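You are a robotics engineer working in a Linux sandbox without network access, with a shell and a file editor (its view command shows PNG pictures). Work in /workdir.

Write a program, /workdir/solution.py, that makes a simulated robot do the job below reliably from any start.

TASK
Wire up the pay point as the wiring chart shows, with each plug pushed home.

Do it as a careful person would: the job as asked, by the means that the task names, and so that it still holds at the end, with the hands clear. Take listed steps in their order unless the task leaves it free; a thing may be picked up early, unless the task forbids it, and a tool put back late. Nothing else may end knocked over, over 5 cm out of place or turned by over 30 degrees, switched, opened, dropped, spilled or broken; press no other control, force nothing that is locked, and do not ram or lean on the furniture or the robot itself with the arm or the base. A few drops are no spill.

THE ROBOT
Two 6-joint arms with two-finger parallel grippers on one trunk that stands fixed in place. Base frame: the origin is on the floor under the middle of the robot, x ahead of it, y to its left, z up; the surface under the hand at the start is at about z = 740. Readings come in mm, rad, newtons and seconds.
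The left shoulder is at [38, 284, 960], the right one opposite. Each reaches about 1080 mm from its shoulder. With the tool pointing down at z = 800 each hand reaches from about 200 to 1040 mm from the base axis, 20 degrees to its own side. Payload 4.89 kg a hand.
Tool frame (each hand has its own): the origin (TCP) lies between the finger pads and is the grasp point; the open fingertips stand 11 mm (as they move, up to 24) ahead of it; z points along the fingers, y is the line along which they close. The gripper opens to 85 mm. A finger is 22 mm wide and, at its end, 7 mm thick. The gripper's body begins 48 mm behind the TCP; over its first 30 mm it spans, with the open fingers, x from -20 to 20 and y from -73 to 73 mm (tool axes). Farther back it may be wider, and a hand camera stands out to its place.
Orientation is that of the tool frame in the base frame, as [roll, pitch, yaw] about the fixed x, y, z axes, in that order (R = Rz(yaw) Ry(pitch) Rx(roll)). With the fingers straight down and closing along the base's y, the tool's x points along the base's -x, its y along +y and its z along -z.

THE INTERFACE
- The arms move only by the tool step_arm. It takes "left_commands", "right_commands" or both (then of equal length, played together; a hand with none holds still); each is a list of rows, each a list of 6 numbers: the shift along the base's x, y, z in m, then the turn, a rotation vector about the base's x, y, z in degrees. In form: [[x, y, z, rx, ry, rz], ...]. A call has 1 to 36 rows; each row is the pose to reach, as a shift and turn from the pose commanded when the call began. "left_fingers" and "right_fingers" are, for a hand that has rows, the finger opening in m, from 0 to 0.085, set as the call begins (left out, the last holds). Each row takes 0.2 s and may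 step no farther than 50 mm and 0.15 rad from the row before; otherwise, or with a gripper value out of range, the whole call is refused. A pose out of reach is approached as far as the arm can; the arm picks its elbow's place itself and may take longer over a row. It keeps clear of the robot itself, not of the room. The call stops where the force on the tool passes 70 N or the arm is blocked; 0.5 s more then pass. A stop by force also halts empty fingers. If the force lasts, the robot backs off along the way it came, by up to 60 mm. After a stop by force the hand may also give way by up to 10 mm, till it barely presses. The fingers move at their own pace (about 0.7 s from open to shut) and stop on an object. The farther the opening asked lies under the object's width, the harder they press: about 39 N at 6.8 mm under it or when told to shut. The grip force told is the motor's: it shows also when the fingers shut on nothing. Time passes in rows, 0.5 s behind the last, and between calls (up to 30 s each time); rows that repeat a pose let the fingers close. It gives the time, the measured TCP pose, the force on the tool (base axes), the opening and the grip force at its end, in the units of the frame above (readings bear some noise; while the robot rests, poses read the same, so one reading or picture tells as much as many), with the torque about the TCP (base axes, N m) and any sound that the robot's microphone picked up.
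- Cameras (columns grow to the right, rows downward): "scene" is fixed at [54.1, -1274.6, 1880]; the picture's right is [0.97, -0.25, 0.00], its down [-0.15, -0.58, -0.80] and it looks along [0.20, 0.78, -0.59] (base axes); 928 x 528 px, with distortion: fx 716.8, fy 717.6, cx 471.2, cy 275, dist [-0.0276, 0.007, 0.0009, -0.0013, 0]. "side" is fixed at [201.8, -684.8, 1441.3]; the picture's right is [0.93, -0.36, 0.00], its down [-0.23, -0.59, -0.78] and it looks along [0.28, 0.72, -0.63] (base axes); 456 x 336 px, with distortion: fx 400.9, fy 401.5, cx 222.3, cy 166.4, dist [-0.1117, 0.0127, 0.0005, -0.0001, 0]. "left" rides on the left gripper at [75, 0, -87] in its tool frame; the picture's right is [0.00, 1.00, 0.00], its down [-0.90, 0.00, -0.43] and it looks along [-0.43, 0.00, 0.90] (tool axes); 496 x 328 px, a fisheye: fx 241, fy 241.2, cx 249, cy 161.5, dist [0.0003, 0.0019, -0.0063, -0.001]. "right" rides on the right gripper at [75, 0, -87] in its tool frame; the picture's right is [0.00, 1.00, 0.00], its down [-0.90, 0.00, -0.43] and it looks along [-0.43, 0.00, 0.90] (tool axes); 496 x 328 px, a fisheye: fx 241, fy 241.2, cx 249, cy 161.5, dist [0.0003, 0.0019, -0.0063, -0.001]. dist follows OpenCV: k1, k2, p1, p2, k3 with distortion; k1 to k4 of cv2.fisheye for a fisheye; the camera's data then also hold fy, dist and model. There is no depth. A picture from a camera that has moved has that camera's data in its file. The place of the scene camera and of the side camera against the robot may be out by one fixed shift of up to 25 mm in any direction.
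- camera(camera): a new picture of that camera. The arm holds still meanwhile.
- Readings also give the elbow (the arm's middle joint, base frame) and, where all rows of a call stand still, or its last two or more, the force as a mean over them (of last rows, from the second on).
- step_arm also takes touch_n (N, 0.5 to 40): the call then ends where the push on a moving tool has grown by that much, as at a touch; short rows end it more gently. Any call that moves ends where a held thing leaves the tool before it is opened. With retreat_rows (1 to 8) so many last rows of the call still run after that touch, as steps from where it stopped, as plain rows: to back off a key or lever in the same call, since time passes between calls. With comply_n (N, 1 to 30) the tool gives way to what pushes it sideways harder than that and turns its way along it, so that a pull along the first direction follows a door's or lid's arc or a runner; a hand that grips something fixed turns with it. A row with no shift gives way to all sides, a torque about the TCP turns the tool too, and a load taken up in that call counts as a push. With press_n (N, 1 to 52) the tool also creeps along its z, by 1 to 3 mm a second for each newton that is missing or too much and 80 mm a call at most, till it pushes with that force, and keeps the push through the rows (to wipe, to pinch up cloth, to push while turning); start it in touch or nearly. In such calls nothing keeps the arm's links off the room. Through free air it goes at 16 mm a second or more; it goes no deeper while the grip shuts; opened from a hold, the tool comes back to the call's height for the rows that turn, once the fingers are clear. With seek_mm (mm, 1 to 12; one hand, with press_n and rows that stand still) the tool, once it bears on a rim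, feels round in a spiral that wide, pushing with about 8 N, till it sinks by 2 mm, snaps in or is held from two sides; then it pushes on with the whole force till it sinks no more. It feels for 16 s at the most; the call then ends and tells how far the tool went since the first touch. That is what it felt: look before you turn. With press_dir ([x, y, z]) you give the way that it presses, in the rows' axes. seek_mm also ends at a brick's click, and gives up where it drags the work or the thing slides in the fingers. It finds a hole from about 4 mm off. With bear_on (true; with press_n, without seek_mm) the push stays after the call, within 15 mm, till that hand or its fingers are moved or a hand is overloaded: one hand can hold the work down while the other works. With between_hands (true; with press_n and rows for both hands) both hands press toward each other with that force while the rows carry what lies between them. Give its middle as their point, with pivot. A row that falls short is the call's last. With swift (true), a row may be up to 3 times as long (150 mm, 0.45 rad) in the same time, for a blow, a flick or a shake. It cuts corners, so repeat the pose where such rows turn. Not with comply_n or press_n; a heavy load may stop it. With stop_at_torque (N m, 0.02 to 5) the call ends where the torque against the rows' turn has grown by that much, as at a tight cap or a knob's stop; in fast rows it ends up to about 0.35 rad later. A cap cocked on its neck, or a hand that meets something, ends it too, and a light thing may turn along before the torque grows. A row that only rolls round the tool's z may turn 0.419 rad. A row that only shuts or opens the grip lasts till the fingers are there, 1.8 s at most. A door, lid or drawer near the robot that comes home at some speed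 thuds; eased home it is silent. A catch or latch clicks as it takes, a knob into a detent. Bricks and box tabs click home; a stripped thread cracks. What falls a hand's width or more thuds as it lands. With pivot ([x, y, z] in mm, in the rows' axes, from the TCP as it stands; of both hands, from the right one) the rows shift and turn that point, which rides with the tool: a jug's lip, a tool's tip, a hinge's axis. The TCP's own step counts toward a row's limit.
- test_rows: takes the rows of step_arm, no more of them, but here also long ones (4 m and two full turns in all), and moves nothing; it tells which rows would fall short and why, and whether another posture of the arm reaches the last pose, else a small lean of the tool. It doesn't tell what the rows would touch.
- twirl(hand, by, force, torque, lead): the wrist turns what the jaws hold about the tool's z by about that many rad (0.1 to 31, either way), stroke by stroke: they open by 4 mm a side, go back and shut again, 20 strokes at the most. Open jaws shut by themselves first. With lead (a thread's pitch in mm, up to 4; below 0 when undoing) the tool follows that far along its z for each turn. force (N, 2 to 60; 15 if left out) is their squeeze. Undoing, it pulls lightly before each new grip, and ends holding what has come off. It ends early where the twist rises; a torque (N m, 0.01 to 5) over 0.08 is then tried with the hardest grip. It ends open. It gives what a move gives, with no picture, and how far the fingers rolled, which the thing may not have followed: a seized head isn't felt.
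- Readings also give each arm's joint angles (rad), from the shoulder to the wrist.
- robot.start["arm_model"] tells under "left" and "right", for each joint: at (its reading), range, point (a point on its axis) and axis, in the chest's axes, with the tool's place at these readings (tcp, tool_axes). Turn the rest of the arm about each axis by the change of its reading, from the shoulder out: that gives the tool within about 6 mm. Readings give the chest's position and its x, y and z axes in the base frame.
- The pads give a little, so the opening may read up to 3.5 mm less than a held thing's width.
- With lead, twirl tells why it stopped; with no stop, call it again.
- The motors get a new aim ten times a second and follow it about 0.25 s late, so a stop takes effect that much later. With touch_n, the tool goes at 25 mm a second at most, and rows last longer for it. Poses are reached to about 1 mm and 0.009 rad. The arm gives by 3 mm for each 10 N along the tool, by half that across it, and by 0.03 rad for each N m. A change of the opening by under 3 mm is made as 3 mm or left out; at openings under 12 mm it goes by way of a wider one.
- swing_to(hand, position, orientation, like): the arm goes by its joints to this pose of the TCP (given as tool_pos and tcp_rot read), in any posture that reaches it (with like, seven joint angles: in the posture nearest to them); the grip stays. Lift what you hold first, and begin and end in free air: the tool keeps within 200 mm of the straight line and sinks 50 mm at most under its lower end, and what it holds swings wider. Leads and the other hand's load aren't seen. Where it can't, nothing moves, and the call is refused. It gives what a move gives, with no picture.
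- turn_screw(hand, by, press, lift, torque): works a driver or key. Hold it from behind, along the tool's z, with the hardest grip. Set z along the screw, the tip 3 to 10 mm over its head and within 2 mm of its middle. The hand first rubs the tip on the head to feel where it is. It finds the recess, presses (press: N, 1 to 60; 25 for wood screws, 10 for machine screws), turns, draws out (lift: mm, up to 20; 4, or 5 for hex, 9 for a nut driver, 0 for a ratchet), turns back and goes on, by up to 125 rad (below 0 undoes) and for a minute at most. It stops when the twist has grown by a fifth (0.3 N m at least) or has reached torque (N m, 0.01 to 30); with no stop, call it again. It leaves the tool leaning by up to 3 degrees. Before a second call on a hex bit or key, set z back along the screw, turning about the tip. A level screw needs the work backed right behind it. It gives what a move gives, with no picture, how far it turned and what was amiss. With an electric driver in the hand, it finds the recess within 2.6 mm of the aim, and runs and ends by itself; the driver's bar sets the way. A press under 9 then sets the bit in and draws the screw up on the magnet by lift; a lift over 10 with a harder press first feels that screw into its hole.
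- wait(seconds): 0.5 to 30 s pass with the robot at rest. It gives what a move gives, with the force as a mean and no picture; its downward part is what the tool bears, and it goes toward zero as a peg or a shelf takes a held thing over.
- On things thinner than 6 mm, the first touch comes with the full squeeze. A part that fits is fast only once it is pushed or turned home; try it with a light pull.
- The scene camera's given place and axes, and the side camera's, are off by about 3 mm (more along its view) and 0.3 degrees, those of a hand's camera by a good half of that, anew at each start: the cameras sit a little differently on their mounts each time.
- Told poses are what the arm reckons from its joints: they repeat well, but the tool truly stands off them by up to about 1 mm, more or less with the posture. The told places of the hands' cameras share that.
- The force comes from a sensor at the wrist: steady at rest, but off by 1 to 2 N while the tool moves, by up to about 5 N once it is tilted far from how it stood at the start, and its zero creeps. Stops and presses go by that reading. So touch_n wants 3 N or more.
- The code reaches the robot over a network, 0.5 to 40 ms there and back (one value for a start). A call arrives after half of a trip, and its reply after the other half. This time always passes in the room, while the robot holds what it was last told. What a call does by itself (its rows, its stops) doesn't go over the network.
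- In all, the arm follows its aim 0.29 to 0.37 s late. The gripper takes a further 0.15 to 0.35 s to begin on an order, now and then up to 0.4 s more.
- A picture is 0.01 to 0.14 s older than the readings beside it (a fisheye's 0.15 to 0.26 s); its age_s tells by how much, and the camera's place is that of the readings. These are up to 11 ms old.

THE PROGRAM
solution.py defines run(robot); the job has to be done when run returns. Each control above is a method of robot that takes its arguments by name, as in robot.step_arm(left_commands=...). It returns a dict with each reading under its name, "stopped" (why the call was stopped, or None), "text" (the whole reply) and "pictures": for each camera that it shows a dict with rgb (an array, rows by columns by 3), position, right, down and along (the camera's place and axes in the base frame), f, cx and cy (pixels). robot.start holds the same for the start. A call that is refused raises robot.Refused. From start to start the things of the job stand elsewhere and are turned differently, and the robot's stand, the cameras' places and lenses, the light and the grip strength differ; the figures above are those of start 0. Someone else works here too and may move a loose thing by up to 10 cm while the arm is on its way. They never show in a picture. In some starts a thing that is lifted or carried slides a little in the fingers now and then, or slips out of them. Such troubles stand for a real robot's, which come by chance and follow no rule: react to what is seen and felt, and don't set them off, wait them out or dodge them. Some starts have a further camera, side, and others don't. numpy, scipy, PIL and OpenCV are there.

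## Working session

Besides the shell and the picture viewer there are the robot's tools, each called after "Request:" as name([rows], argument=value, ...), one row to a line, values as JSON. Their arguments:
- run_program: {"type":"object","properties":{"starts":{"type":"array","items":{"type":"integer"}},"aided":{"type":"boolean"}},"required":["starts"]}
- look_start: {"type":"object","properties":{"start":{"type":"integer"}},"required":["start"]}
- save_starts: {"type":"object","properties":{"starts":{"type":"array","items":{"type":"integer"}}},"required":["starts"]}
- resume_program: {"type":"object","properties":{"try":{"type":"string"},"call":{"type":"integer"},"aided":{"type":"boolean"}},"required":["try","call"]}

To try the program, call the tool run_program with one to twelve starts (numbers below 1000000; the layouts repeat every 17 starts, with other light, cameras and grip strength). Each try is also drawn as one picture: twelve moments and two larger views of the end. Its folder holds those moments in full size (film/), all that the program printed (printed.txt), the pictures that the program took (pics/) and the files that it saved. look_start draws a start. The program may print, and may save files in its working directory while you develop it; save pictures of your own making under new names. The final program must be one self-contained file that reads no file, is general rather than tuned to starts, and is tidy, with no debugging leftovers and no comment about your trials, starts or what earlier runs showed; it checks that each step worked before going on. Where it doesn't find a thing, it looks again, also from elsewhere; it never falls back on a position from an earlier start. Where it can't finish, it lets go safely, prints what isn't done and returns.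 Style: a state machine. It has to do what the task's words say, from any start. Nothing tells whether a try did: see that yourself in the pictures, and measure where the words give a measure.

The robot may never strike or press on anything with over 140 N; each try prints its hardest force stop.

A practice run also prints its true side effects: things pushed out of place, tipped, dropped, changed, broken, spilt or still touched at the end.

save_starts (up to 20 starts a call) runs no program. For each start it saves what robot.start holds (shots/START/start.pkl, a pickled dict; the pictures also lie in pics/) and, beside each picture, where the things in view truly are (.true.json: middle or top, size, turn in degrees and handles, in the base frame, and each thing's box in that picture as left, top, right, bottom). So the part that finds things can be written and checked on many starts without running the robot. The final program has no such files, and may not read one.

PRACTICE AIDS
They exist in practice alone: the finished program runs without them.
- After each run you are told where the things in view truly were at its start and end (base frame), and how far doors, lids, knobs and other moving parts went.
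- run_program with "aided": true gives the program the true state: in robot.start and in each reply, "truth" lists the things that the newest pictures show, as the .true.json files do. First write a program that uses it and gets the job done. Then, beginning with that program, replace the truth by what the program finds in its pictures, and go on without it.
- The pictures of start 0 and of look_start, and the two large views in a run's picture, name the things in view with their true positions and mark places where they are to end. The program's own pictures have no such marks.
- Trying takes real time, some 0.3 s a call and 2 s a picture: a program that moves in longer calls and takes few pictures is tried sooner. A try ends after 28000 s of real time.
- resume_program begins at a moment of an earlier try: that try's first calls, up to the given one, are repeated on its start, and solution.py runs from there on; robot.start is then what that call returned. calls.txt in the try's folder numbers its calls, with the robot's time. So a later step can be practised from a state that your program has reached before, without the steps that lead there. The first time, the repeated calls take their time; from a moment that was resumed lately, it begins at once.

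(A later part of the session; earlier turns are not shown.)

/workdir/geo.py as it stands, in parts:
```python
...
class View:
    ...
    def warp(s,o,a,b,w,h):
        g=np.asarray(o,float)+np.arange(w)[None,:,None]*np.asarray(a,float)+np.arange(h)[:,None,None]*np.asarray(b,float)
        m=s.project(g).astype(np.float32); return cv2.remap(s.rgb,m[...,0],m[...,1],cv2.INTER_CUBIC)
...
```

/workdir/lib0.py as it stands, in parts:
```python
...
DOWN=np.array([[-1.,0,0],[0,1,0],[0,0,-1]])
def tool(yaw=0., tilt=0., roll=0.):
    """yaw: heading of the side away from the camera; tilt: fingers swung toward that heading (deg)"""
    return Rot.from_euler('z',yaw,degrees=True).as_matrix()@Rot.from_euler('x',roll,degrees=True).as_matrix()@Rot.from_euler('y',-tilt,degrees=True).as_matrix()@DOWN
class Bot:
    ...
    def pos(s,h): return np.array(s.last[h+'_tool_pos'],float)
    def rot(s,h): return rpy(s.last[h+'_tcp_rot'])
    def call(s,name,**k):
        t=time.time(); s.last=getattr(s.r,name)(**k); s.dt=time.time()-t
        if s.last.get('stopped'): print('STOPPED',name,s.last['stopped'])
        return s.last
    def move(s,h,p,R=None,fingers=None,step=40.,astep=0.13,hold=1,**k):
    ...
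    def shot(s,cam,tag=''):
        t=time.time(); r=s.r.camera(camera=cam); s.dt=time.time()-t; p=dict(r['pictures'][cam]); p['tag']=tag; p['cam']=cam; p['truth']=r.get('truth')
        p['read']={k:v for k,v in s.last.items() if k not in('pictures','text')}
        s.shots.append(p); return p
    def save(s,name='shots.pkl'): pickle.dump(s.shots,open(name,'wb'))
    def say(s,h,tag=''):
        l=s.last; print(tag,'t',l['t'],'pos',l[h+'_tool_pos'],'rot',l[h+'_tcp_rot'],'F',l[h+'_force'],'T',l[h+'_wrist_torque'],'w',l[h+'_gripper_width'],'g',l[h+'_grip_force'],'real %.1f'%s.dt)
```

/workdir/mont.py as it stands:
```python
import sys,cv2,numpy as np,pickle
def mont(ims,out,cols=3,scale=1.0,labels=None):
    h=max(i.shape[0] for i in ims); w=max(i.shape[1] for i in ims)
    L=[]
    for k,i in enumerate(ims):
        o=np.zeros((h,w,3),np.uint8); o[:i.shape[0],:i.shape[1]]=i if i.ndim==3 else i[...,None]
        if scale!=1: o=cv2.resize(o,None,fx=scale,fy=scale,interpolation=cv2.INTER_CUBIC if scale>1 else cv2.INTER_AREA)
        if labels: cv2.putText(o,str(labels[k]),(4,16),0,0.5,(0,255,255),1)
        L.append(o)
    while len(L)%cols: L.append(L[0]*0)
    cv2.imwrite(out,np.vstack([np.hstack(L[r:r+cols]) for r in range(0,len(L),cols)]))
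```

View /workdir/v/a.png

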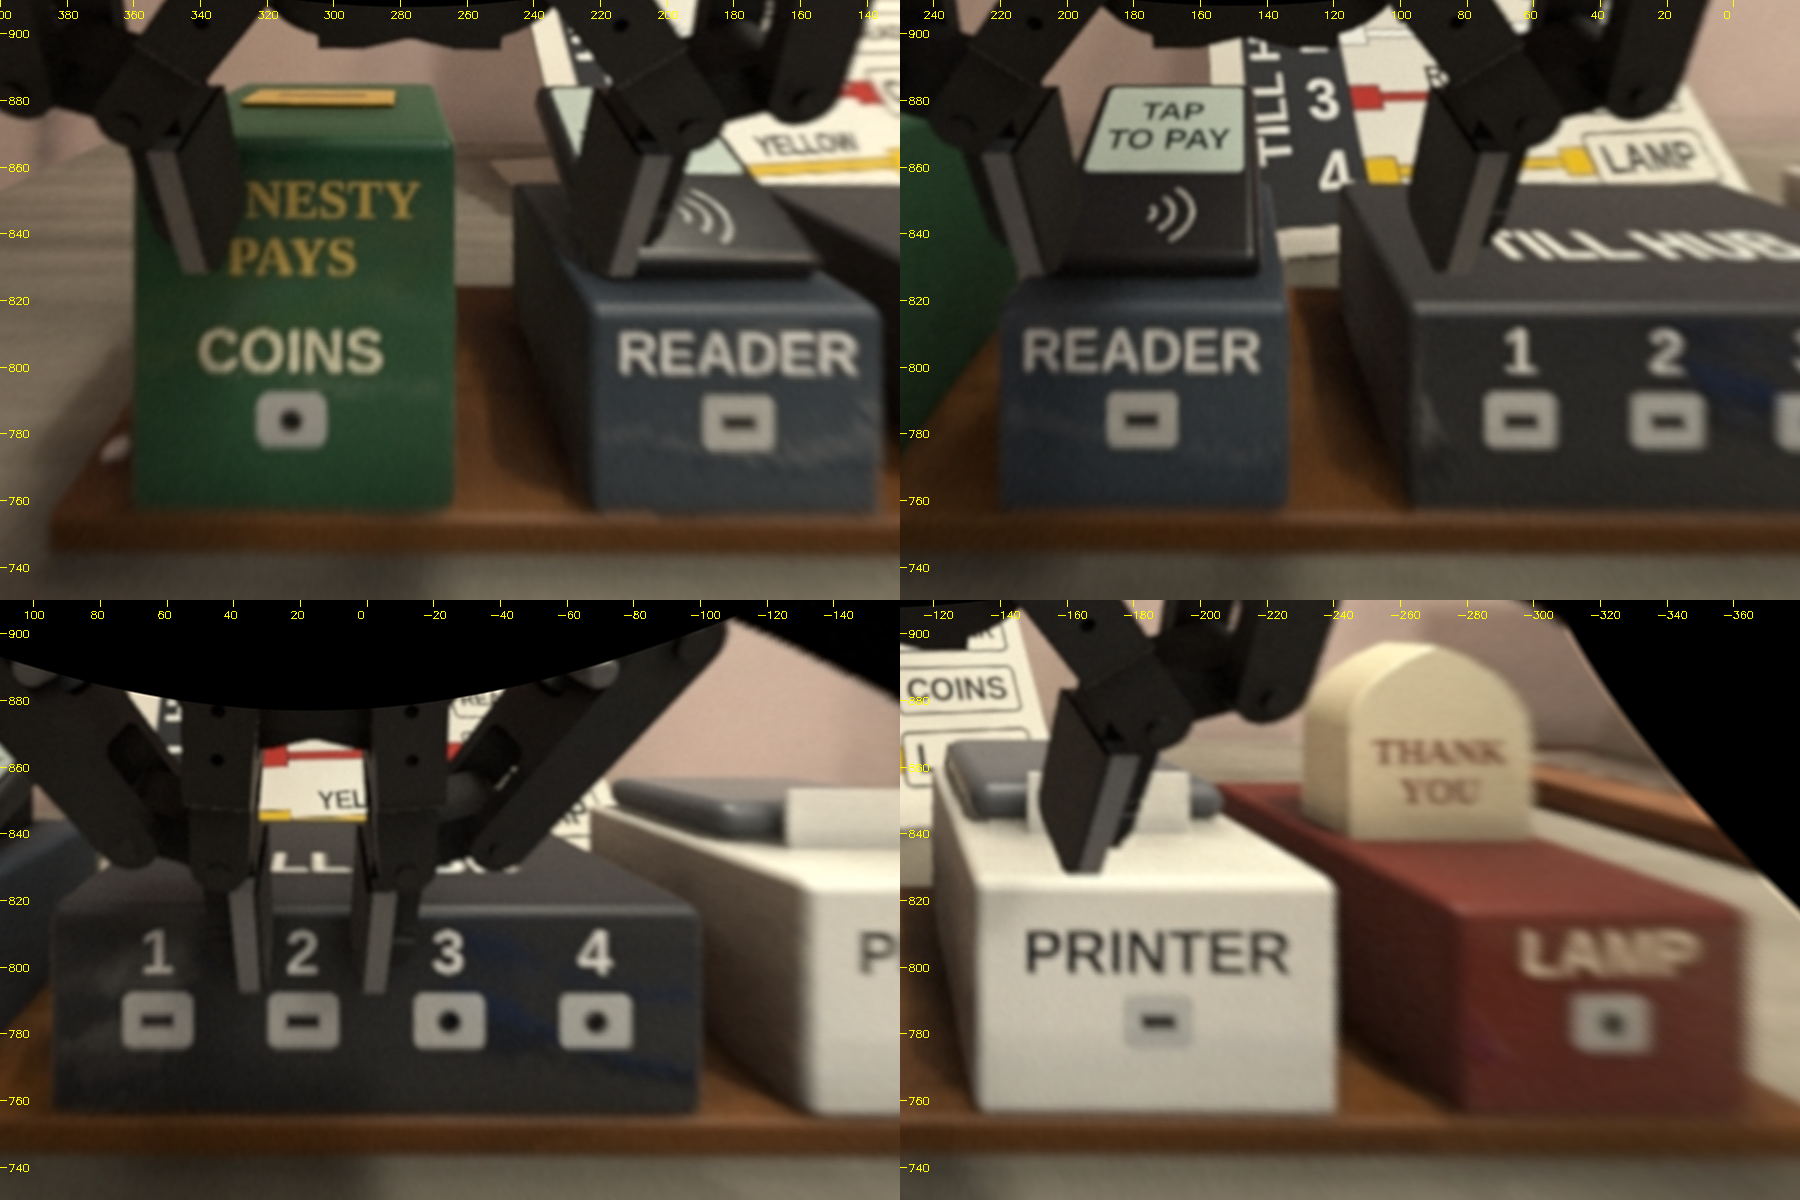

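View /workdir/v/b.png

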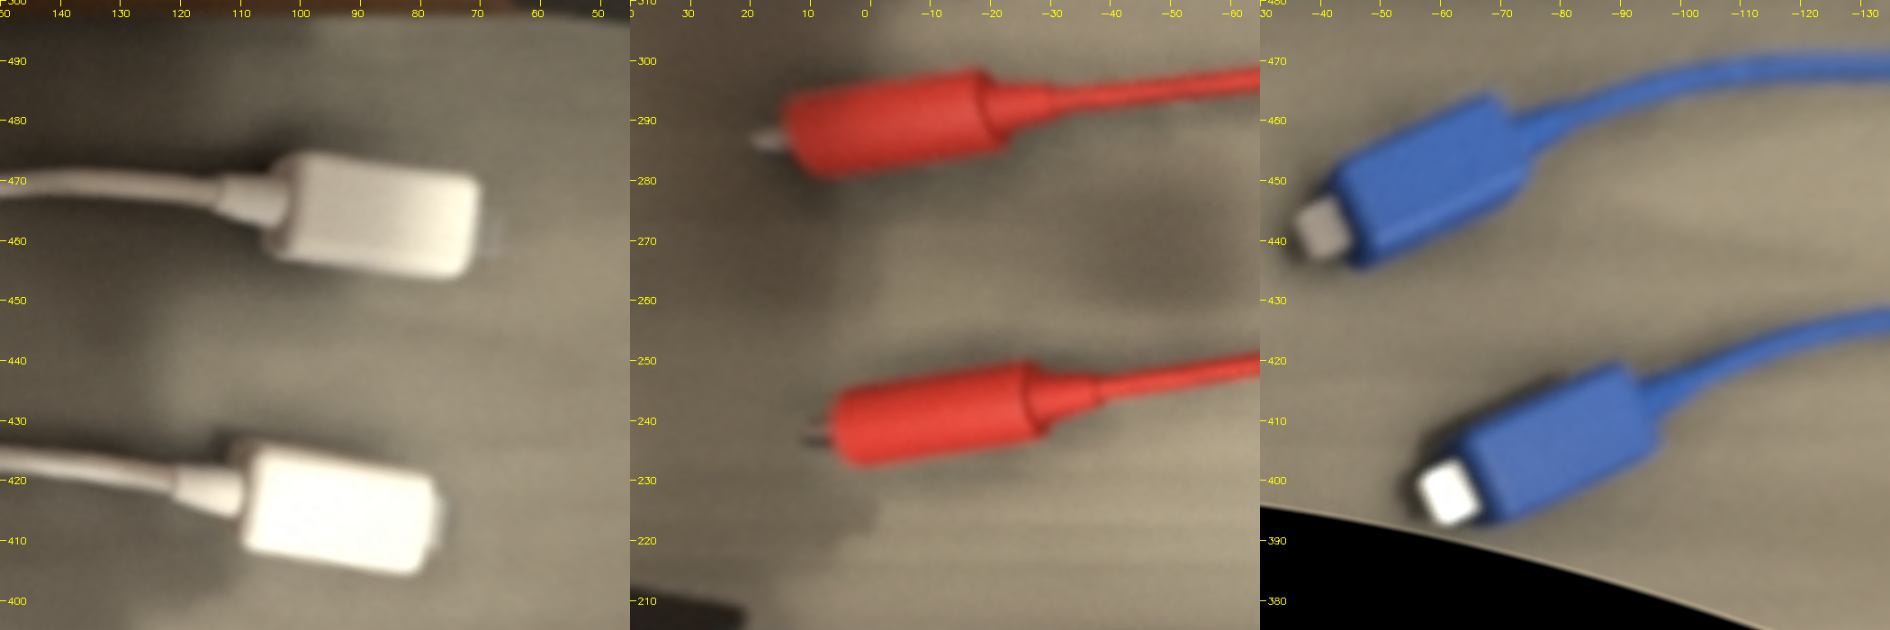

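```bash
cd /workdir; cat >> lib0.py <<'EOF'
def head(t): return ' / '.join(l for l in t.split('\n') if not l.startswith(('t:','left_','right_','chest','left joints','right joints')))
def plugs(b,name,cam='scene'):
    return [(t['centre'],t['yaw'],t['tilt']) for t in b.r.camera(camera=cam)['truth'] if t['name']==name]
def U(yaw): return np.array([np.cos(np.radians(yaw)),np.sin(np.radians(yaw)),0])
EOF
cat > e2.py <<'EOF'
def run(robot):
    b=Bot(robot); h='left'
    b.move('left',[400,100,1000],tool(-90,0),fingers=36); b.say('left')
    b.move('right',[400,-200,1090],tool(90,0)); b.move('right',[400,-70,1075],tool(90,60)); b.say('right')
    b.shot('right','w36')
    b.move('left',[400,100,1000],tool(-90,0),fingers=16,hold=5); b.shot('right','w16');b.say('left')
    b.move('left',[400,100,1000],tool(0,0)); b.shot('right','side')
    b.move('right',[400,-250,1075],tool(90,0)); b.move('right',[350,-450,1100],tool(0,0))
    for w in (16,36):
        b.move(h,[350,100,790],tool(-98,0),fingers=w,hold=4)
        b.move(h,[350,100,750],touch_n=4); b.say(h,'touch w%d'%w); print(head(b.last['text']))
        b.move(h,[350,100,790])
    b.move(h,[350,100,790],tool(-98,15),fingers=16,hold=4)
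    b.move(h,[350,100,750],touch_n=4); b.say(h,'touch tilt'); print(head(b.last['text']))
    b.move(h,[350,100,820],fingers=36)
    R=tool(-98,15); tip=np.array([419,99,744.0]); p=tip-23.8*R[:,2]
    b.move(h,p+[0,0,40],R); b.shot(h,'over'); b.move(h,p,R,step=15); b.say(h,'down'); b.shot(h,'down')
    b.move(h,p,R,fingers=0,hold=5); b.say(h,'shut'); b.shot(h,'shut')
    pg,Rg=b.pos(h),b.rot(h)
    loc=Rg.T@(np.array([419,99,746.])-pg)
    b.move(h,p+[0,0,50],R,step=15); b.say(h,'up'); b.shot(h,'up'); print([t for t in b.shots[-1]['truth'] if t['name']=='white plug'])
    R=tool(0,15); sock=np.array([498.5,20,784.])
    q=sock-[23+25,0,0]-R@loc
    b.move(h,q,R,step=20,astep=0.1); b.say(h,'front'); b.shot(h,'front'); print([t for t in b.shots[-1]['truth'] if t['name']=='white plug'])
    b.move(h,q+[20,0,0],R,step=10); b.say(h,'front'); b.shot(h,'front5');
    b.move(h,q+[34,0,0],R,step=3,touch_n=4); b.say(h,'touch'); print(head(b.last['text'])); b.shot(h,'touch'); print([t for t in b.shots[-1]['truth'] if t['name']=='white plug'])
    b.call('step_arm',left_commands=[[0]*6]*5,press_n=30,press_dir=[1,0,0],seek_mm=4); b.say(h,'seek'); print(head(b.last['text'])); b.shot(h,'seek'); print([t for t in b.shots[-1]['truth'] if t['name']=='white plug'])
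    b.move(h,b.pos(h),fingers=30,hold=5); b.say(h,'open'); b.shot(h,'open')
    b.move(h,b.pos(h)+[-15,0,60]); b.shot(h,'away'); b.shot('scene')
    b.move('left',[400,200,1000],tool(0,0))
    b.save()
EOF
cat lib0.py e2.py > solution.py
```

```text
(no output)
```

Request:
run_program(starts=[0], aided=true)

```text
start 0: the program ran to its end; ended at 63 s after 41 calls; force stops 0; side effects: none; picture: runs/004_start0/film.png
truly, at the start (base frame, mm): blue lead middle [446.0, -218.0, 742.0]; blue plug middle [408.0, -76.0, 746.0], turned 26.0 degrees; blue plug middle [451.0, -55.0, 746.0], turned 26.0 degrees; white lead middle [428.0, 249.0, 743.0]; white plug middle [419.0, 99.0, 746.0], turned 172.0 degrees; white plug middle [466.0, 92.0, 746.0], turned 172.0 degrees; red lead middle [289.0, -166.0, 742.0]; red plug middle [241.0, -13.0, 747.0], turned 9.0 degrees; red plug middle [289.0, -5.0, 747.0], turned 9.0 degrees; yellow lead middle [353.0, 307.0, 742.0]; yellow plug middle [253.0, 182.0, 747.0], turned 150.0 degrees; yellow plug middle [294.0, 158.0, 747.0], turned 150.0 degrees; wiring chart middle [775.0, -30.0, 873.0], turned -82.0 degrees
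truly, at the end (base frame, mm): blue lead middle [446.0, -218.0, 742.0]; blue plug middle [408.0, -76.0, 746.0], turned 26.0 degrees; blue plug middle [451.0, -55.0, 746.0], turned 26.0 degrees; white lead middle [383.0, 156.0, 753.0]; white plug middle [482.0, 24.0, 783.0], turned -95.0 degrees; white plug middle [467.0, 92.0, 746.0], turned 167.0 degrees; red lead middle [289.0, -166.0, 742.0]; red plug middle [241.0, -13.0, 747.0], turned 9.0 degrees; red plug middle [289.0, -5.0, 747.0], turned 9.0 degrees; yellow lead middle [352.0, 307.0, 742.0]; yellow plug middle [253.0, 182.0, 747.0], turned 150.0 degrees; yellow plug middle [293.0, 158.0, 747.0], turned 150.0 degrees
 T [0.09, 0.02, 0.01] w 16.7 g 38.7 real 2.6
[{'name': 'white plug', 'centre': [418.0, 99.0, 795.0], 'size': [17.0, 12.0, 46.0], 'yaw': 172.0, 'tilt': 90, 'foot_top_z': [789.0, 801.0]}, {'name': 'white plug', 'centre': [466.0, 92.0, 746.0], 'size': [17.0, 12.0, 46.0], 'yaw': 172.0, 'tilt': 90, 'foot_top_z': [740.0, 752.0]}]
front t 48.7 pos [445.0, 20.0, 804.9] rot [-3.14, 0.262, -3.14] F [-0.9, 0.7, -0.2] T [-0.08, -0.12, 0.0] w 17.3 g 38.6 real 12.1
[{'name': 'white plug', 'centre': [451.0, 20.0, 784.0], 'size': [17.0, 12.0, 46.0], 'yaw': -90.0, 'tilt': 90, 'foot_top_z': [778.0, 790.0]}, {'name': 'white plug', 'centre': [467.0, 92.0, 746.0], 'size': [17.0, 12.0, 46.0], 'yaw': 167.0, 'tilt': 90, 'foot_top_z': [740.0, 752.0]}]
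front t 49.9 pos [463.9, 20.9, 805.9] rot [-3.14, 0.262, -3.142] F [-0.8, 0.4, -0.5] T [-0.06, -0.13, 0.0] w 17.3 g 38.8 real 2.6
STOPPED step_arm stopped in row 5 (left hand): the force on the tool changed by as much as was asked; the commanded pose now lies on the row's line, as far along as the tool got
touch t 51.4 pos [470.7, 19.9, 805.1] rot [-3.14, 0.262, -3.142] F [-1.4, 0.6, -0.7] T [-0.07, -0.16, -0.01] w 17.3 g 38.9 real 2.6
stopped in row 5 (left hand): the force on the tool changed by as much as was asked; the commanded pose now lies on the row's line, as far along as the tool got
[{'name': 'white plug', 'centre': [477.0, 20.0, 784.0], 'size': [17.0, 12.0, 46.0], 'yaw': -90.0, 'tilt': 90, 'foot_top_z': [778.0, 790.0]}, {'name': 'white plug', 'centre': [467.0, 92.0, 746.0], 'size': [17.0, 12.0, 46.0], 'yaw': 167.0, 'tilt': 90, 'foot_top_z': [740.0, 752.0]}]
STOPPED step_arm stopped in row 5 (left hand): it sank and bears again, or is held from two sides; the commanded pose is now the measured one
seek t 57.2 pos [479.5, 21.6, 806.9] rot [3.136, 0.122, -3.14] F [-1.7, 0.7, -0.1] T [-0.06, -0.09, -0.03] w 16.7 g 38.7 real 9.8
the left tool went since the first touch: [8.7, 1.9, 2.0] / heard: snap / stopped in row 5 (left hand): it sank and bears again, or is held from two sides; the commanded pose is now the measured one
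[{'name': 'white plug', 'centre': [482.0, 22.0, 785.0], 'size': [17.0, 12.0, 46.0], 'yaw': -90.0, 'tilt': 81, 'foot_top_z': [776.0, 794.0]}, {'name': 'white plug', 'centre': [467.0, 92.0, 746.0], 'size': [17.0, 12.0, 46.0], 'yaw': 167.0, 'tilt': 90, 'foot_top_z': [740.0, 752.0]}]
open t 59.5 pos [480.6, 21.3, 806.8] rot [3.136, 0.122, -3.14] F [-0.5, 0.7, -0.6] T [-0.11, -0.09, -0.02] w 30.1 g 0.1 real 2.2
```

```bash
cd /workdir; head -16 runs/004_start0/printed.txt | cut -c1-230; python3 -c "
from mont import *; from geo import *
S=pickle.load(open('runs/004_start0/shots.pkl','rb'))
V=[View(s) for s in S]
def grid(im,s,u0,v0,su,sv,st=20):
    im=im[...,::-1].copy()
    for k in range(-1000,1000,st):
        x=int(round((k-u0)/su)); y=int(round((k-v0)/sv))
        if 0<=x<im.shape[1]: cv2.line(im,(x,0),(x,2000),(0,255,255)); cv2.putText(im,str(k),(x-10,18),0,.35,(0,255,255))
        if 0<=y<im.shape[0]: cv2.line(im,(0,y),(2000,y),(0,255,255)); cv2.putText(im,str(k),(8,y+4),0,.35,(0,255,255))
    return im
L=[]
for k in range(3):
    im=V[k].warp([400-120,100,1180],[.4,0,0],[0,0,-.4],600,550); im=(255*(im/255)**.5).astype('uint8'); L.append(grid(im,0,-120,180,.4,-.4))
mont(L,'v/b.png',3)
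T=[s for s in S[3:] if s['cam']!='scene']
mont([s['rgb'][::-1,::-1,::-1].copy() for s in T],'v/a.png',4,1,[s['tag'] for s in T])"
```

```text
 t 3.5 pos [399.9, 99.7, 1000.4] rot [3.142, -0.003, 1.573] F [0.3, 0.2, 0.2] T [-0.03, 0.07, -0.01] w 36.0 g 0.2 real 1.8
 t 9.6 pos [400.2, -70.1, 1074.5] rot [3.14, 1.045, -1.569] F [-1.5, -1.2, -0.3] T [0.23, -0.08, -0.21] w 85.1 g 0.1 real 1.7
 t 11.4 pos [400.0, 99.9, 1000.3] rot [3.136, 0.007, 1.572] F [0.4, 0.3, 0.7] T [-0.03, 0.08, -0.02] w 16.0 g 0.2 real 0.5
STOPPED step_arm stopped in row 2 (left hand): the force on the tool changed by as much as was asked; the commanded pose now lies on the row's line, as far along as the tool got
touch w16 t 27.1 pos [350.3, 100.1, 764.8] rot [-3.142, -0.003, 1.428] F [0.5, -0.5, 0.9] T [-0.01, 0.09, 0.0] w 16.0 g 0.1 real 1.0
stopped in row 2 (left hand): the force on the tool changed by as much as was asked; the commanded pose now lies on the row's line, as far along as the tool got
STOPPED step_arm stopped in row 1 (left hand): the force on the tool changed by as much as was asked; the commanded pose now lies on the row's line, as far along as the tool got
touch w36 t 31.8 pos [349.2, 99.8, 763.4] rot [-3.142, -0.003, 1.428] F [0.0, -0.2, 0.8] T [-0.03, 0.02, 0.03] w 36.0 g 0.2 real 1.1
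stopped in row 1 (left hand): the force on the tool changed by as much as was asked; the commanded pose now lies on the row's line, as far along as the tool got
STOPPED step_arm stopped in row 2 (left hand): the force on the tool changed by as much as was asked; the commanded pose now lies on the row's line, as far along as the tool got
touch tilt t 36.8 pos [350.7, 100.0, 766.7] rot [-3.136, 0.265, 1.433] F [0.3, -0.7, 1.4] T [0.12, -0.02, 0.01] w 16.0 g 0.0 real 1.0
stopped in row 2 (left hand): the force on the tool changed by as much as was asked; the commanded pose now lies on the row's line, as far along as the tool got
down t 40.7 pos [419.8, 105.1, 767.3] rot [3.137, 0.26, 1.431] F [-0.2, -0.6, 0.7] T [0.11, -0.01, 0.03] w 36.4 g 0.0 real 0.8
shut t 42.6 pos [419.8, 105.1, 767.3] rot [3.137, 0.26, 1.431] F [-0.5, -0.5, 0.8] T [0.11, -0.05, 0.04] w 16.7 g 38.9 real 1.4
up t 44.2 pos [419.4, 105.0, 816.3] rot [-3.137, 0.258, 1.433] F [0.1, -0.5, 0.6] T [0.09, 0.02, 0.01] w 16.7 g 38.7 real 2.6
[{'name': 'white plug', 'centre': [418.0, 99.0, 795.0], 'size': [17.0, 12.0, 46.0], 'yaw': 172.0, 'tilt': 90, 'foot_top_z': [789.0, 801.0]}, {'name': 'white plug', 'centre': [466.0, 92.0, 746.0], 'size': [17.0, 12.0, 46.0], 'yaw':
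```

View /workdir/v/a.png

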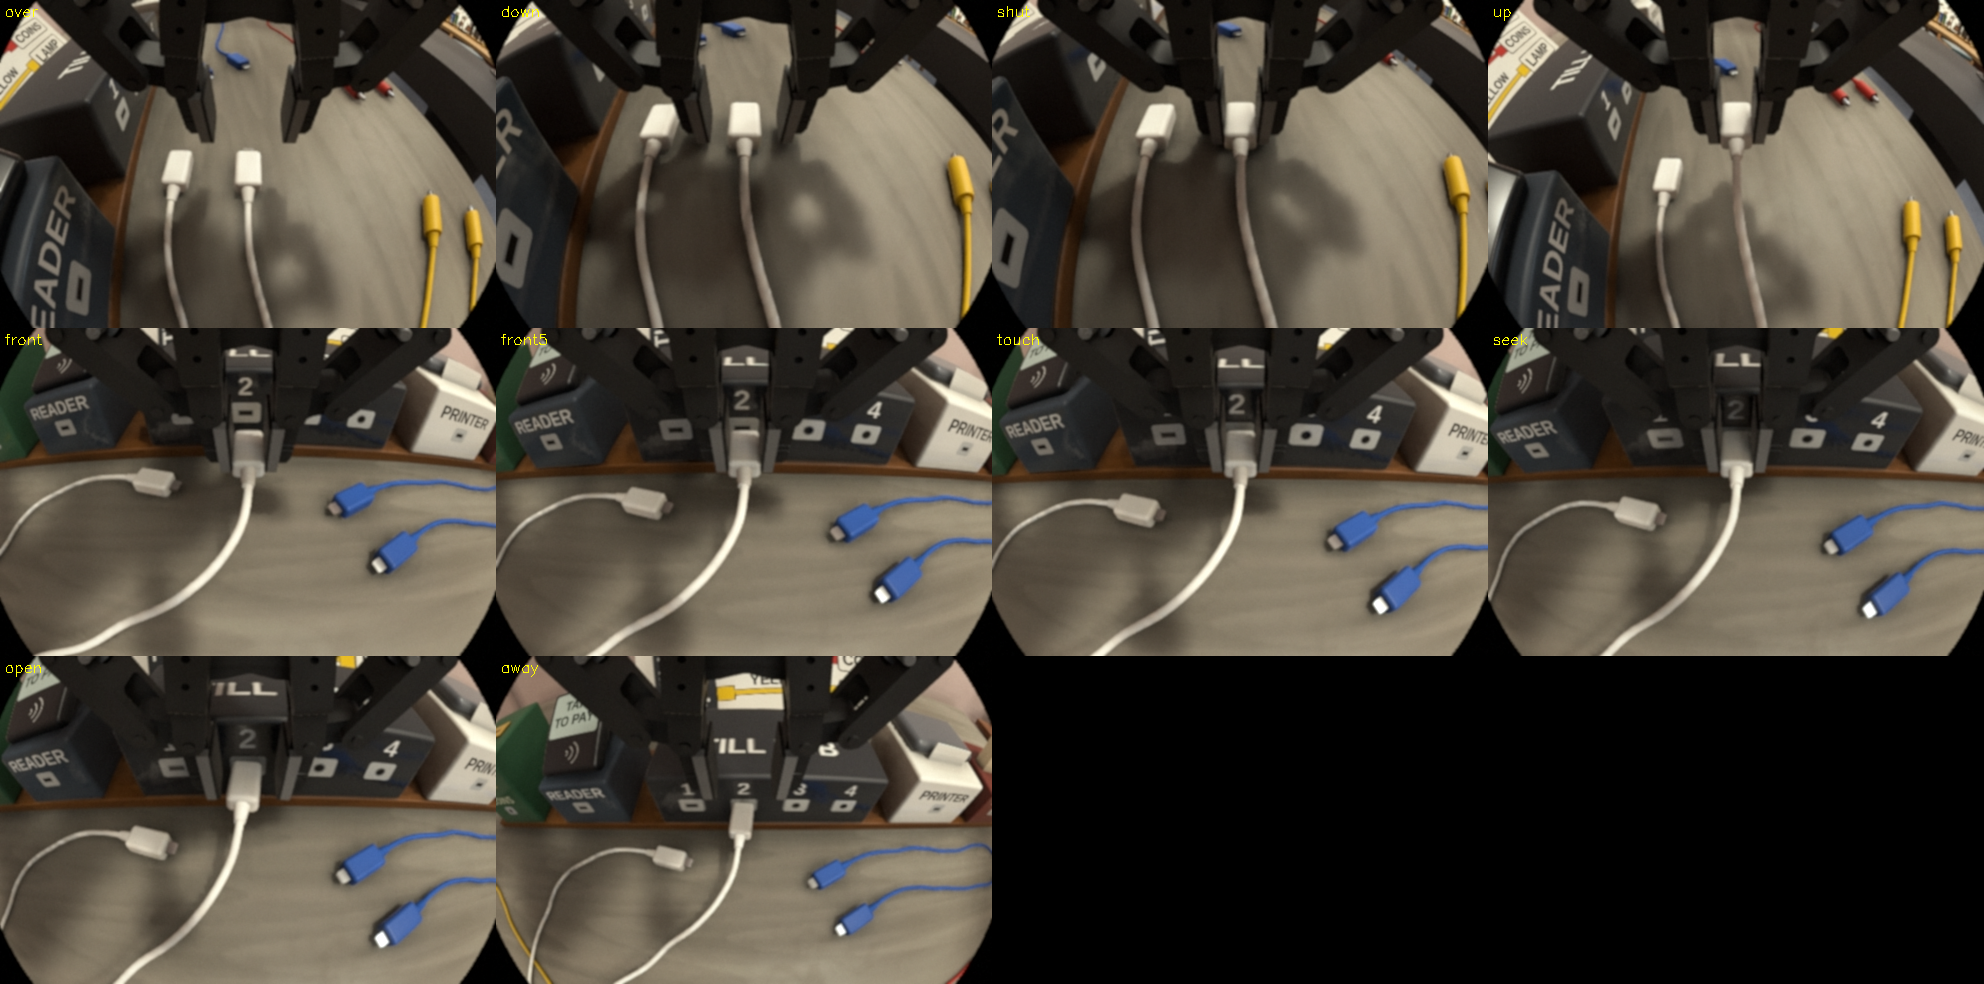

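View /workdir/v/b.png

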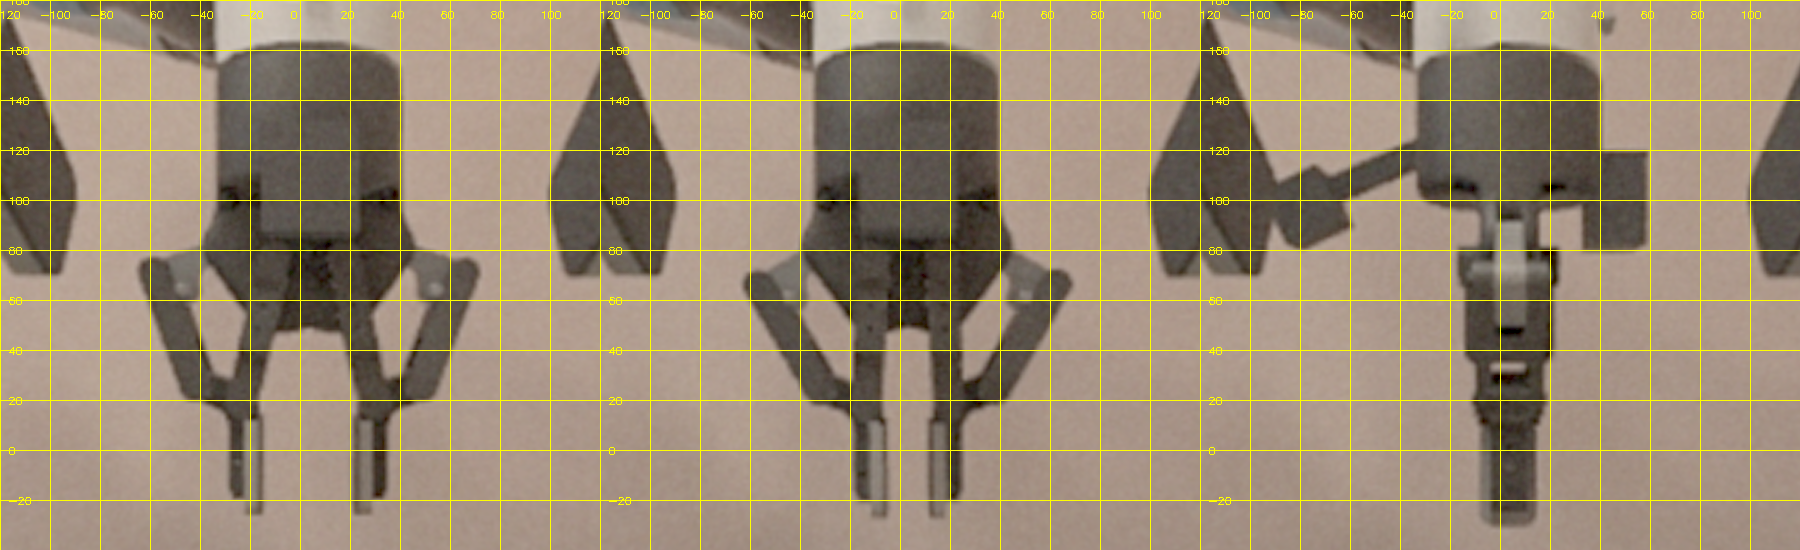

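```bash
cd /workdir; sed -n 24,41p runs/004_start0/calls.txt | tr '\n' ';'; cat > e3.py <<'EOF'
def tp(b,name): return [(t['centre'],t['yaw'],t['tilt']) for t in b.last['truth'] if t['name']==name and t['centre'][2]>760]
def run(robot):
    b=Bot(robot); h='left'; b.dt=0
    b.say(h,'start')
    def rel(d,n=1,hold=2,**k):
        rows=[[*(np.array(d)*min(i,n)/n/1000).tolist(),0,0,0] for i in range(1,n+1+hold)]
        b.call('step_arm',left_commands=rows,**k); b.say(h,str(d)); print('    ',head(b.last['text'])[:60],tp(b,'white plug'))
    rel([22,0,0],3)
    for i in range(11): rel([1.5,0,0])
    for i in range(9): rel([-1.5,0,0])
    b.shot(h)
EOF
cat lib0.py e3.py > solution.py
```

```text
24 42.6 s step_arm;25 42.6 s camera;26 44.2 s step_arm;27 44.2 s camera;28 48.7 s step_arm;29 48.7 s camera;30 49.9 s step_arm;31 49.9 s camera;32 51.4 s step_arm;33 51.4 s camera;34 57.2 s step_arm;35 57.2 s camera;36 59.5 s step_arm;37 59.5 s camera;38 60.8 s step_arm;39 60.8 s camera;40 60.8 s camera;41 62.8 s step_arm;
```

Request:
resume_program(try="004_start0", call=28, aided=true)

```text
start 0: the program ran to its end; ended at 75 s after 22 calls; force stops 0; side effects: pay white lead a is still touched; picture: runs/005_start0/film.png
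truly, at the start (base frame, mm): blue lead middle [446.0, -218.0, 742.0]; blue plug middle [408.0, -76.0, 746.0], turned 26.0 degrees; blue plug middle [451.0, -55.0, 746.0], turned 26.0 degrees; white lead middle [428.0, 249.0, 743.0]; white plug middle [419.0, 99.0, 746.0], turned 172.0 degrees; white plug middle [466.0, 92.0, 746.0], turned 172.0 degrees; red lead middle [289.0, -166.0, 742.0]; red plug middle [241.0, -13.0, 747.0], turned 9.0 degrees; red plug middle [289.0, -5.0, 747.0], turned 9.0 degrees; yellow lead middle [353.0, 307.0, 742.0]; yellow plug middle [253.0, 182.0, 747.0], turned 150.0 degrees; yellow plug middle [294.0, 158.0, 747.0], turned 150.0 degrees; wiring chart middle [775.0, -30.0, 873.0], turned -82.0 degrees
truly, at the end (base frame, mm): blue lead middle [446.0, -218.0, 742.0]; blue plug middle [408.0, -76.0, 746.0], turned 26.0 degrees; blue plug middle [451.0, -55.0, 746.0], turned 26.0 degrees; white lead middle [382.0, 154.0, 753.0]; white plug middle [476.0, 20.0, 784.0], turned -90.0 degrees; white plug middle [467.0, 92.0, 746.0], turned 167.0 degrees; red lead middle [289.0, -166.0, 742.0]; red plug middle [241.0, -13.0, 747.0], turned 9.0 degrees; red plug middle [289.0, -5.0, 747.0], turned 9.0 degrees; yellow lead middle [353.0, 307.0, 742.0]; yellow plug middle [253.0, 182.0, 747.0], turned 150.0 degrees; yellow plug middle [294.0, 157.0, 747.0], turned 150.0 degrees; wiring chart middle [775.0, -30.0, 873.0], turned -82.0 degrees
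[477.0, 21.0, 784.0], -90.0, 89)]
[1.5, 0, 0] t 59.0 pos [471.0, 20.1, 805.5] rot [3.14, 0.248, -3.14] F [-19.5, 1.6, 2.3] T [0.11, 0.07, 0.15] w 17.3 g 39.0 real 1.3
      [([477.0, 21.0, 784.0], -90.0, 89)]
[1.5, 0, 0] t 60.2 pos [471.2, 20.1, 805.6] rot [3.141, 0.242, -3.141] F [-25.8, 1.4, 3.0] T [0.05, 0.19, 0.14] w 16.7 g 39.2 real 1.0
      [([477.0, 21.0, 784.0], -90.0, 89)]
[1.5, 0, 0] t 61.4 pos [471.2, 20.0, 805.7] rot [3.14, 0.239, -3.14] F [-28.6, 2.1, 3.7] T [0.06, 0.27, 0.16] w 16.7 g 38.8 real 1.3
      [([477.0, 21.0, 784.0], -90.0, 89)]
[1.5, 0, 0] t 62.7 pos [471.4, 20.1, 805.6] rot [3.138, 0.237, 3.141] F [-31.3, 3.3, 4.2] T [0.06, 0.29, 0.12] w 16.7 g 38.5 real 1.0
      [([477.0, 21.0, 784.0], -90.0, 89)]
[1.5, 0, 0] t 63.9 pos [471.5, 20.2, 805.6] rot [3.136, 0.236, 3.137] F [-37.0, 2.4, 4.6] T [0.05, 0.44, 0.0] w 16.7 g 39.3 real 2.2
      [([477.0, 21.0, 784.0], -90.0, 89)]
[-1.5, 0, 0] t 65.2 pos [471.3, 20.2, 805.4] rot [3.136, 0.241, 3.136] F [-31.4, 3.2, 3.8] T [0.07, 0.33, 0.0] w 16.7 g 38.6 real 1.1
      [([477.0, 21.0, 784.0], -90.0, 89)]
[-1.5, 0, 0] t 66.4 pos [471.3, 20.2, 805.3] rot [3.136, 0.245, 3.136] F [-28.5, 2.3, 3.5] T [0.09, 0.27, 0.0] w 16.7 g 38.6 real 1.4
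      [([477.0, 21.0, 784.0], -90.0, 89)]
[-1.5, 0, 0] t 67.6 pos [471.2, 20.2, 805.2] rot [3.136, 0.246, 3.136] F [-25.6, 1.2, 3.3] T [0.07, 0.22, -0.02] w 16.7 g 39.6 real 1.0
      [([477.0, 21.0, 784.0], -90.0, 89)]
[-1.5, 0, 0] t 68.9 pos [471.1, 20.1, 805.1] rot [3.136, 0.253, 3.138] F [-19.0, 2.2, 2.3] T [0.08, 0.09, 0.02] w 16.7 g 39.0 real 1.4
      [([477.0, 21.0, 784.0], -90.0, 90)]
[-1.5, 0, 0] t 70.1 pos [470.9, 20.0, 805.1] rot [3.138, 0.255, 3.138] F [-15.8, 1.4, 1.8] T [0.06, 0.06, 0.01] w 16.7 g 38.7 real 1.6
      [([477.0, 21.0, 784.0], -90.0, 90)]
[-1.5, 0, 0] t 71.3 pos [470.8, 20.1, 805.0] rot [3.138, 0.258, 3.138] F [-13.2, 0.8, 1.1] T [0.03, 0.0, -0.01] w 16.7 g 38.2 real 1.2
      [([477.0, 21.0, 784.0], -90.0, 90)]
[-1.5, 0, 0] t 72.6 pos [470.8, 19.9, 804.9] rot [3.138, 0.26, 3.14] F [-6.3, 1.1, -1.6] T [0.09, -0.01, 0.05] w 16.7 g 38.8 real 1.5
      [([477.0, 20.0, 784.0], -90.0, 90)]
[-1.5, 0, 0] t 73.8 pos [470.7, 19.7, 805.4] rot [3.14, 0.264, 3.142] F [-4.2, 0.3, -1.6] T [0.04, -0.13, 0.03] w 16.7 g 39.6 real 1.6
      [([477.0, 20.0, 784.0], -90.0, 90)]
[-1.5, 0, 0] t 75.0 pos [469.9, 20.1, 805.4] rot [3.14, 0.267, 3.142] F [-1.3, 0.1, -0.6] T [0.0, -0.2, 0.0] w 16.7 g 38.8 real 1.6
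      [([476.0, 20.0, 784.0], -90.0, 90)]
```

```bash
cd /workdir; d=$(ls -d runs/* | tail -1); echo $d; cut -c1-200 $d/printed.txt | paste - - | sed 's/rot \[[^]]*\]//; s/real [0-9.]*//'
```

```text
runs/005_start0
start t 48.7 pos [445.0, 19.9, 804.9]  F [-0.9, 0.7, -0.2] T [-0.08, -0.12, 0.0] w 17.3 g 39.5 	[22, 0, 0] t 50.3 pos [466.8, 19.9, 805.2] rot [-3.14, 0.262, -3.141] F [-1.1, 0.2, -0.4] T [-0.02, -0.14, 0.01] w 17.3 g 39.1 real 3.0
      [([473.0, 20.0, 784.0], -90.0, 90)]	[1.5, 0, 0] t 51.5 pos [468.7, 20.2, 805.2]  F [-1.5, 0.3, -0.7] T [-0.05, -0.22, 0.01] w 17.3 g 38.9 
      [([475.0, 20.0, 784.0], -90.0, 90)]	[1.5, 0, 0] t 52.8 pos [470.0, 19.8, 805.0]  F [-1.7, -0.2, -0.4] T [0.02, -0.22, 0.02] w 17.3 g 38.1 
      [([476.0, 20.0, 784.0], -90.0, 90)]	[1.5, 0, 0] t 54.0 pos [470.7, 20.4, 805.2]  F [-2.4, -0.4, -0.9] T [0.04, -0.18, 0.03] w 17.3 g 38.3 
      [([477.0, 21.0, 784.0], -90.0, 90)]	[1.5, 0, 0] t 55.3 pos [470.8, 20.3, 805.3]  F [-7.2, 1.3, 0.6] T [0.04, -0.11, 0.08] w 17.3 g 38.8 
      [([477.0, 21.0, 784.0], -90.0, 90)]	[1.5, 0, 0] t 56.5 pos [470.9, 20.2, 805.3]  F [-9.8, 2.1, 0.8] T [0.06, -0.07, 0.11] w 17.3 g 38.8 
      [([477.0, 21.0, 784.0], -90.0, 90)]	[1.5, 0, 0] t 57.7 pos [471.0, 20.2, 805.4]  F [-16.4, 1.3, 2.1] T [0.02, 0.01, 0.09] w 17.3 g 39.3 
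      [([477.0, 21.0, 784.0], -90.0, 89)]	[1.5, 0, 0] t 59.0 pos [471.0, 20.1, 805.5]  F [-19.5, 1.6, 2.3] T [0.11, 0.07, 0.15] w 17.3 g 39.0 
      [([477.0, 21.0, 784.0], -90.0, 89)]	[1.5, 0, 0] t 60.2 pos [471.2, 20.1, 805.6]  F [-25.8, 1.4, 3.0] T [0.05, 0.19, 0.14] w 16.7 g 39.2 
      [([477.0, 21.0, 784.0], -90.0, 89)]	[1.5, 0, 0] t 61.4 pos [471.2, 20.0, 805.7]  F [-28.6, 2.1, 3.7] T [0.06, 0.27, 0.16] w 16.7 g 38.8 
      [([477.0, 21.0, 784.0], -90.0, 89)]	[1.5, 0, 0] t 62.7 pos [471.4, 20.1, 805.6]  F [-31.3, 3.3, 4.2] T [0.06, 0.29, 0.12] w 16.7 g 38.5 
      [([477.0, 21.0, 784.0], -90.0, 89)]	[1.5, 0, 0] t 63.9 pos [471.5, 20.2, 805.6]  F [-37.0, 2.4, 4.6] T [0.05, 0.44, 0.0] w 16.7 g 39.3 
      [([477.0, 21.0, 784.0], -90.0, 89)]	[-1.5, 0, 0] t 65.2 pos [471.3, 20.2, 805.4]  F [-31.4, 3.2, 3.8] T [0.07, 0.33, 0.0] w 16.7 g 38.6 
      [([477.0, 21.0, 784.0], -90.0, 89)]	[-1.5, 0, 0] t 66.4 pos [471.3, 20.2, 805.3]  F [-28.5, 2.3, 3.5] T [0.09, 0.27, 0.0] w 16.7 g 38.6 
      [([477.0, 21.0, 784.0], -90.0, 89)]	[-1.5, 0, 0] t 67.6 pos [471.2, 20.2, 805.2]  F [-25.6, 1.2, 3.3] T [0.07, 0.22, -0.02] w 16.7 g 39.6 
      [([477.0, 21.0, 784.0], -90.0, 89)]	[-1.5, 0, 0] t 68.9 pos [471.1, 20.1, 805.1]  F [-19.0, 2.2, 2.3] T [0.08, 0.09, 0.02] w 16.7 g 39.0 
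      [([477.0, 21.0, 784.0], -90.0, 90)]	[-1.5, 0, 0] t 70.1 pos [470.9, 20.0, 805.1]  F [-15.8, 1.4, 1.8] T [0.06, 0.06, 0.01] w 16.7 g 38.7 
      [([477.0, 21.0, 784.0], -90.0, 90)]	[-1.5, 0, 0] t 71.3 pos [470.8, 20.1, 805.0]  F [-13.2, 0.8, 1.1] T [0.03, 0.0, -0.01] w 16.7 g 38.2 
      [([477.0, 21.0, 784.0], -90.0, 90)]	[-1.5, 0, 0] t 72.6 pos [470.8, 19.9, 804.9]  F [-6.3, 1.1, -1.6] T [0.09, -0.01, 0.05] w 16.7 g 38.8 
      [([477.0, 20.0, 784.0], -90.0, 90)]	[-1.5, 0, 0] t 73.8 pos [470.7, 19.7, 805.4]  F [-4.2, 0.3, -1.6] T [0.04, -0.13, 0.03] w 16.7 g 39.6 
      [([477.0, 20.0, 784.0], -90.0, 90)]	[-1.5, 0, 0] t 75.0 pos [469.9, 20.1, 805.4]  F [-1.3, 0.1, -0.6] T [0.0, -0.2, 0.0] w 16.7 g 38.8 
      [([476.0, 20.0, 784.0], -90.0, 90)]	
```

```bash
cd /workdir; cat >> lib0.py <<'EOF'
import builtins
_log=open('log.txt','w')
def print(*a,**k): builtins.print(*a,file=_log,flush=True)
def tp(b,name): return [(t['centre'],t['yaw'],t['tilt']) for t in b.last['truth'] if t['name']==name and t['centre'][2]>760]
def rel(b,h,d,n=1,hold=2,name='white plug',**k):
    rows=[[*(np.array(d)*min(i,n)/n/1000).tolist(),0,0,0] for i in range(1,n+1+hold)]
    l=b.call('step_arm',**{h+'_commands':rows},**k); print(d,l[h+'_tool_pos'],np.round(np.degrees(Rot.from_matrix(b.rot(h)@DOWN.T).as_rotvec()),1),'F',l[h+'_force'],'w',l[h+'_gripper_width'],head(l['text'])[:50],tp(b,name))
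EOF
cat > e3.py <<'EOF'
def run(robot):
    b=Bot(robot); h='left'; b.dt=0
    rel(b,h,[22,2,-0.7],3)
    for i in range(13): rel(b,h,[1.5,0,0])
    for i in range(14): rel(b,h,[-1.5,0,0])
    b.shot(h)
EOF
cat lib0.py e3.py > solution.py
```

```text
(no output)
```

Request:
resume_program(try="004_start0", call=28, aided=true)

```text
start 0: the program ran to its end; ended at 84 s after 29 calls; force stops 0; side effects: pay white lead a is still touched; picture: runs/006_start0/film.png
truly, at the start (base frame, mm): blue lead middle [446.0, -218.0, 742.0]; blue plug middle [408.0, -76.0, 746.0], turned 26.0 degrees; blue plug middle [451.0, -55.0, 746.0], turned 26.0 degrees; white lead middle [428.0, 249.0, 743.0]; white plug middle [419.0, 99.0, 746.0], turned 172.0 degrees; white plug middle [466.0, 92.0, 746.0], turned 172.0 degrees; red lead middle [289.0, -166.0, 742.0]; red plug middle [241.0, -13.0, 747.0], turned 9.0 degrees; red plug middle [289.0, -5.0, 747.0], turned 9.0 degrees; yellow lead middle [353.0, 307.0, 742.0]; yellow plug middle [253.0, 182.0, 747.0], turned 150.0 degrees; yellow plug middle [294.0, 158.0, 747.0], turned 150.0 degrees; wiring chart middle [775.0, -30.0, 873.0], turned -82.0 degrees
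truly, at the end (base frame, mm): blue lead middle [446.0, -218.0, 742.0]; blue plug middle [408.0, -76.0, 746.0], turned 26.0 degrees; blue plug middle [451.0, -55.0, 746.0], turned 26.0 degrees; white lead middle [379.0, 154.0, 754.0]; white plug middle [471.0, 22.0, 783.0], turned -90.0 degrees; white plug middle [467.0, 92.0, 746.0], turned 167.0 degrees; red lead middle [289.0, -166.0, 742.0]; red plug middle [241.0, -13.0, 747.0], turned 9.0 degrees; red plug middle [289.0, -5.0, 747.0], turned 9.0 degrees; yellow lead middle [352.0, 307.0, 742.0]; yellow plug middle [253.0, 182.0, 747.0], turned 150.0 degrees; yellow plug middle [291.0, 159.0, 747.0], turned 150.0 degrees; wiring chart middle [775.0, -30.0, 873.0], turned -82.0 degrees
```

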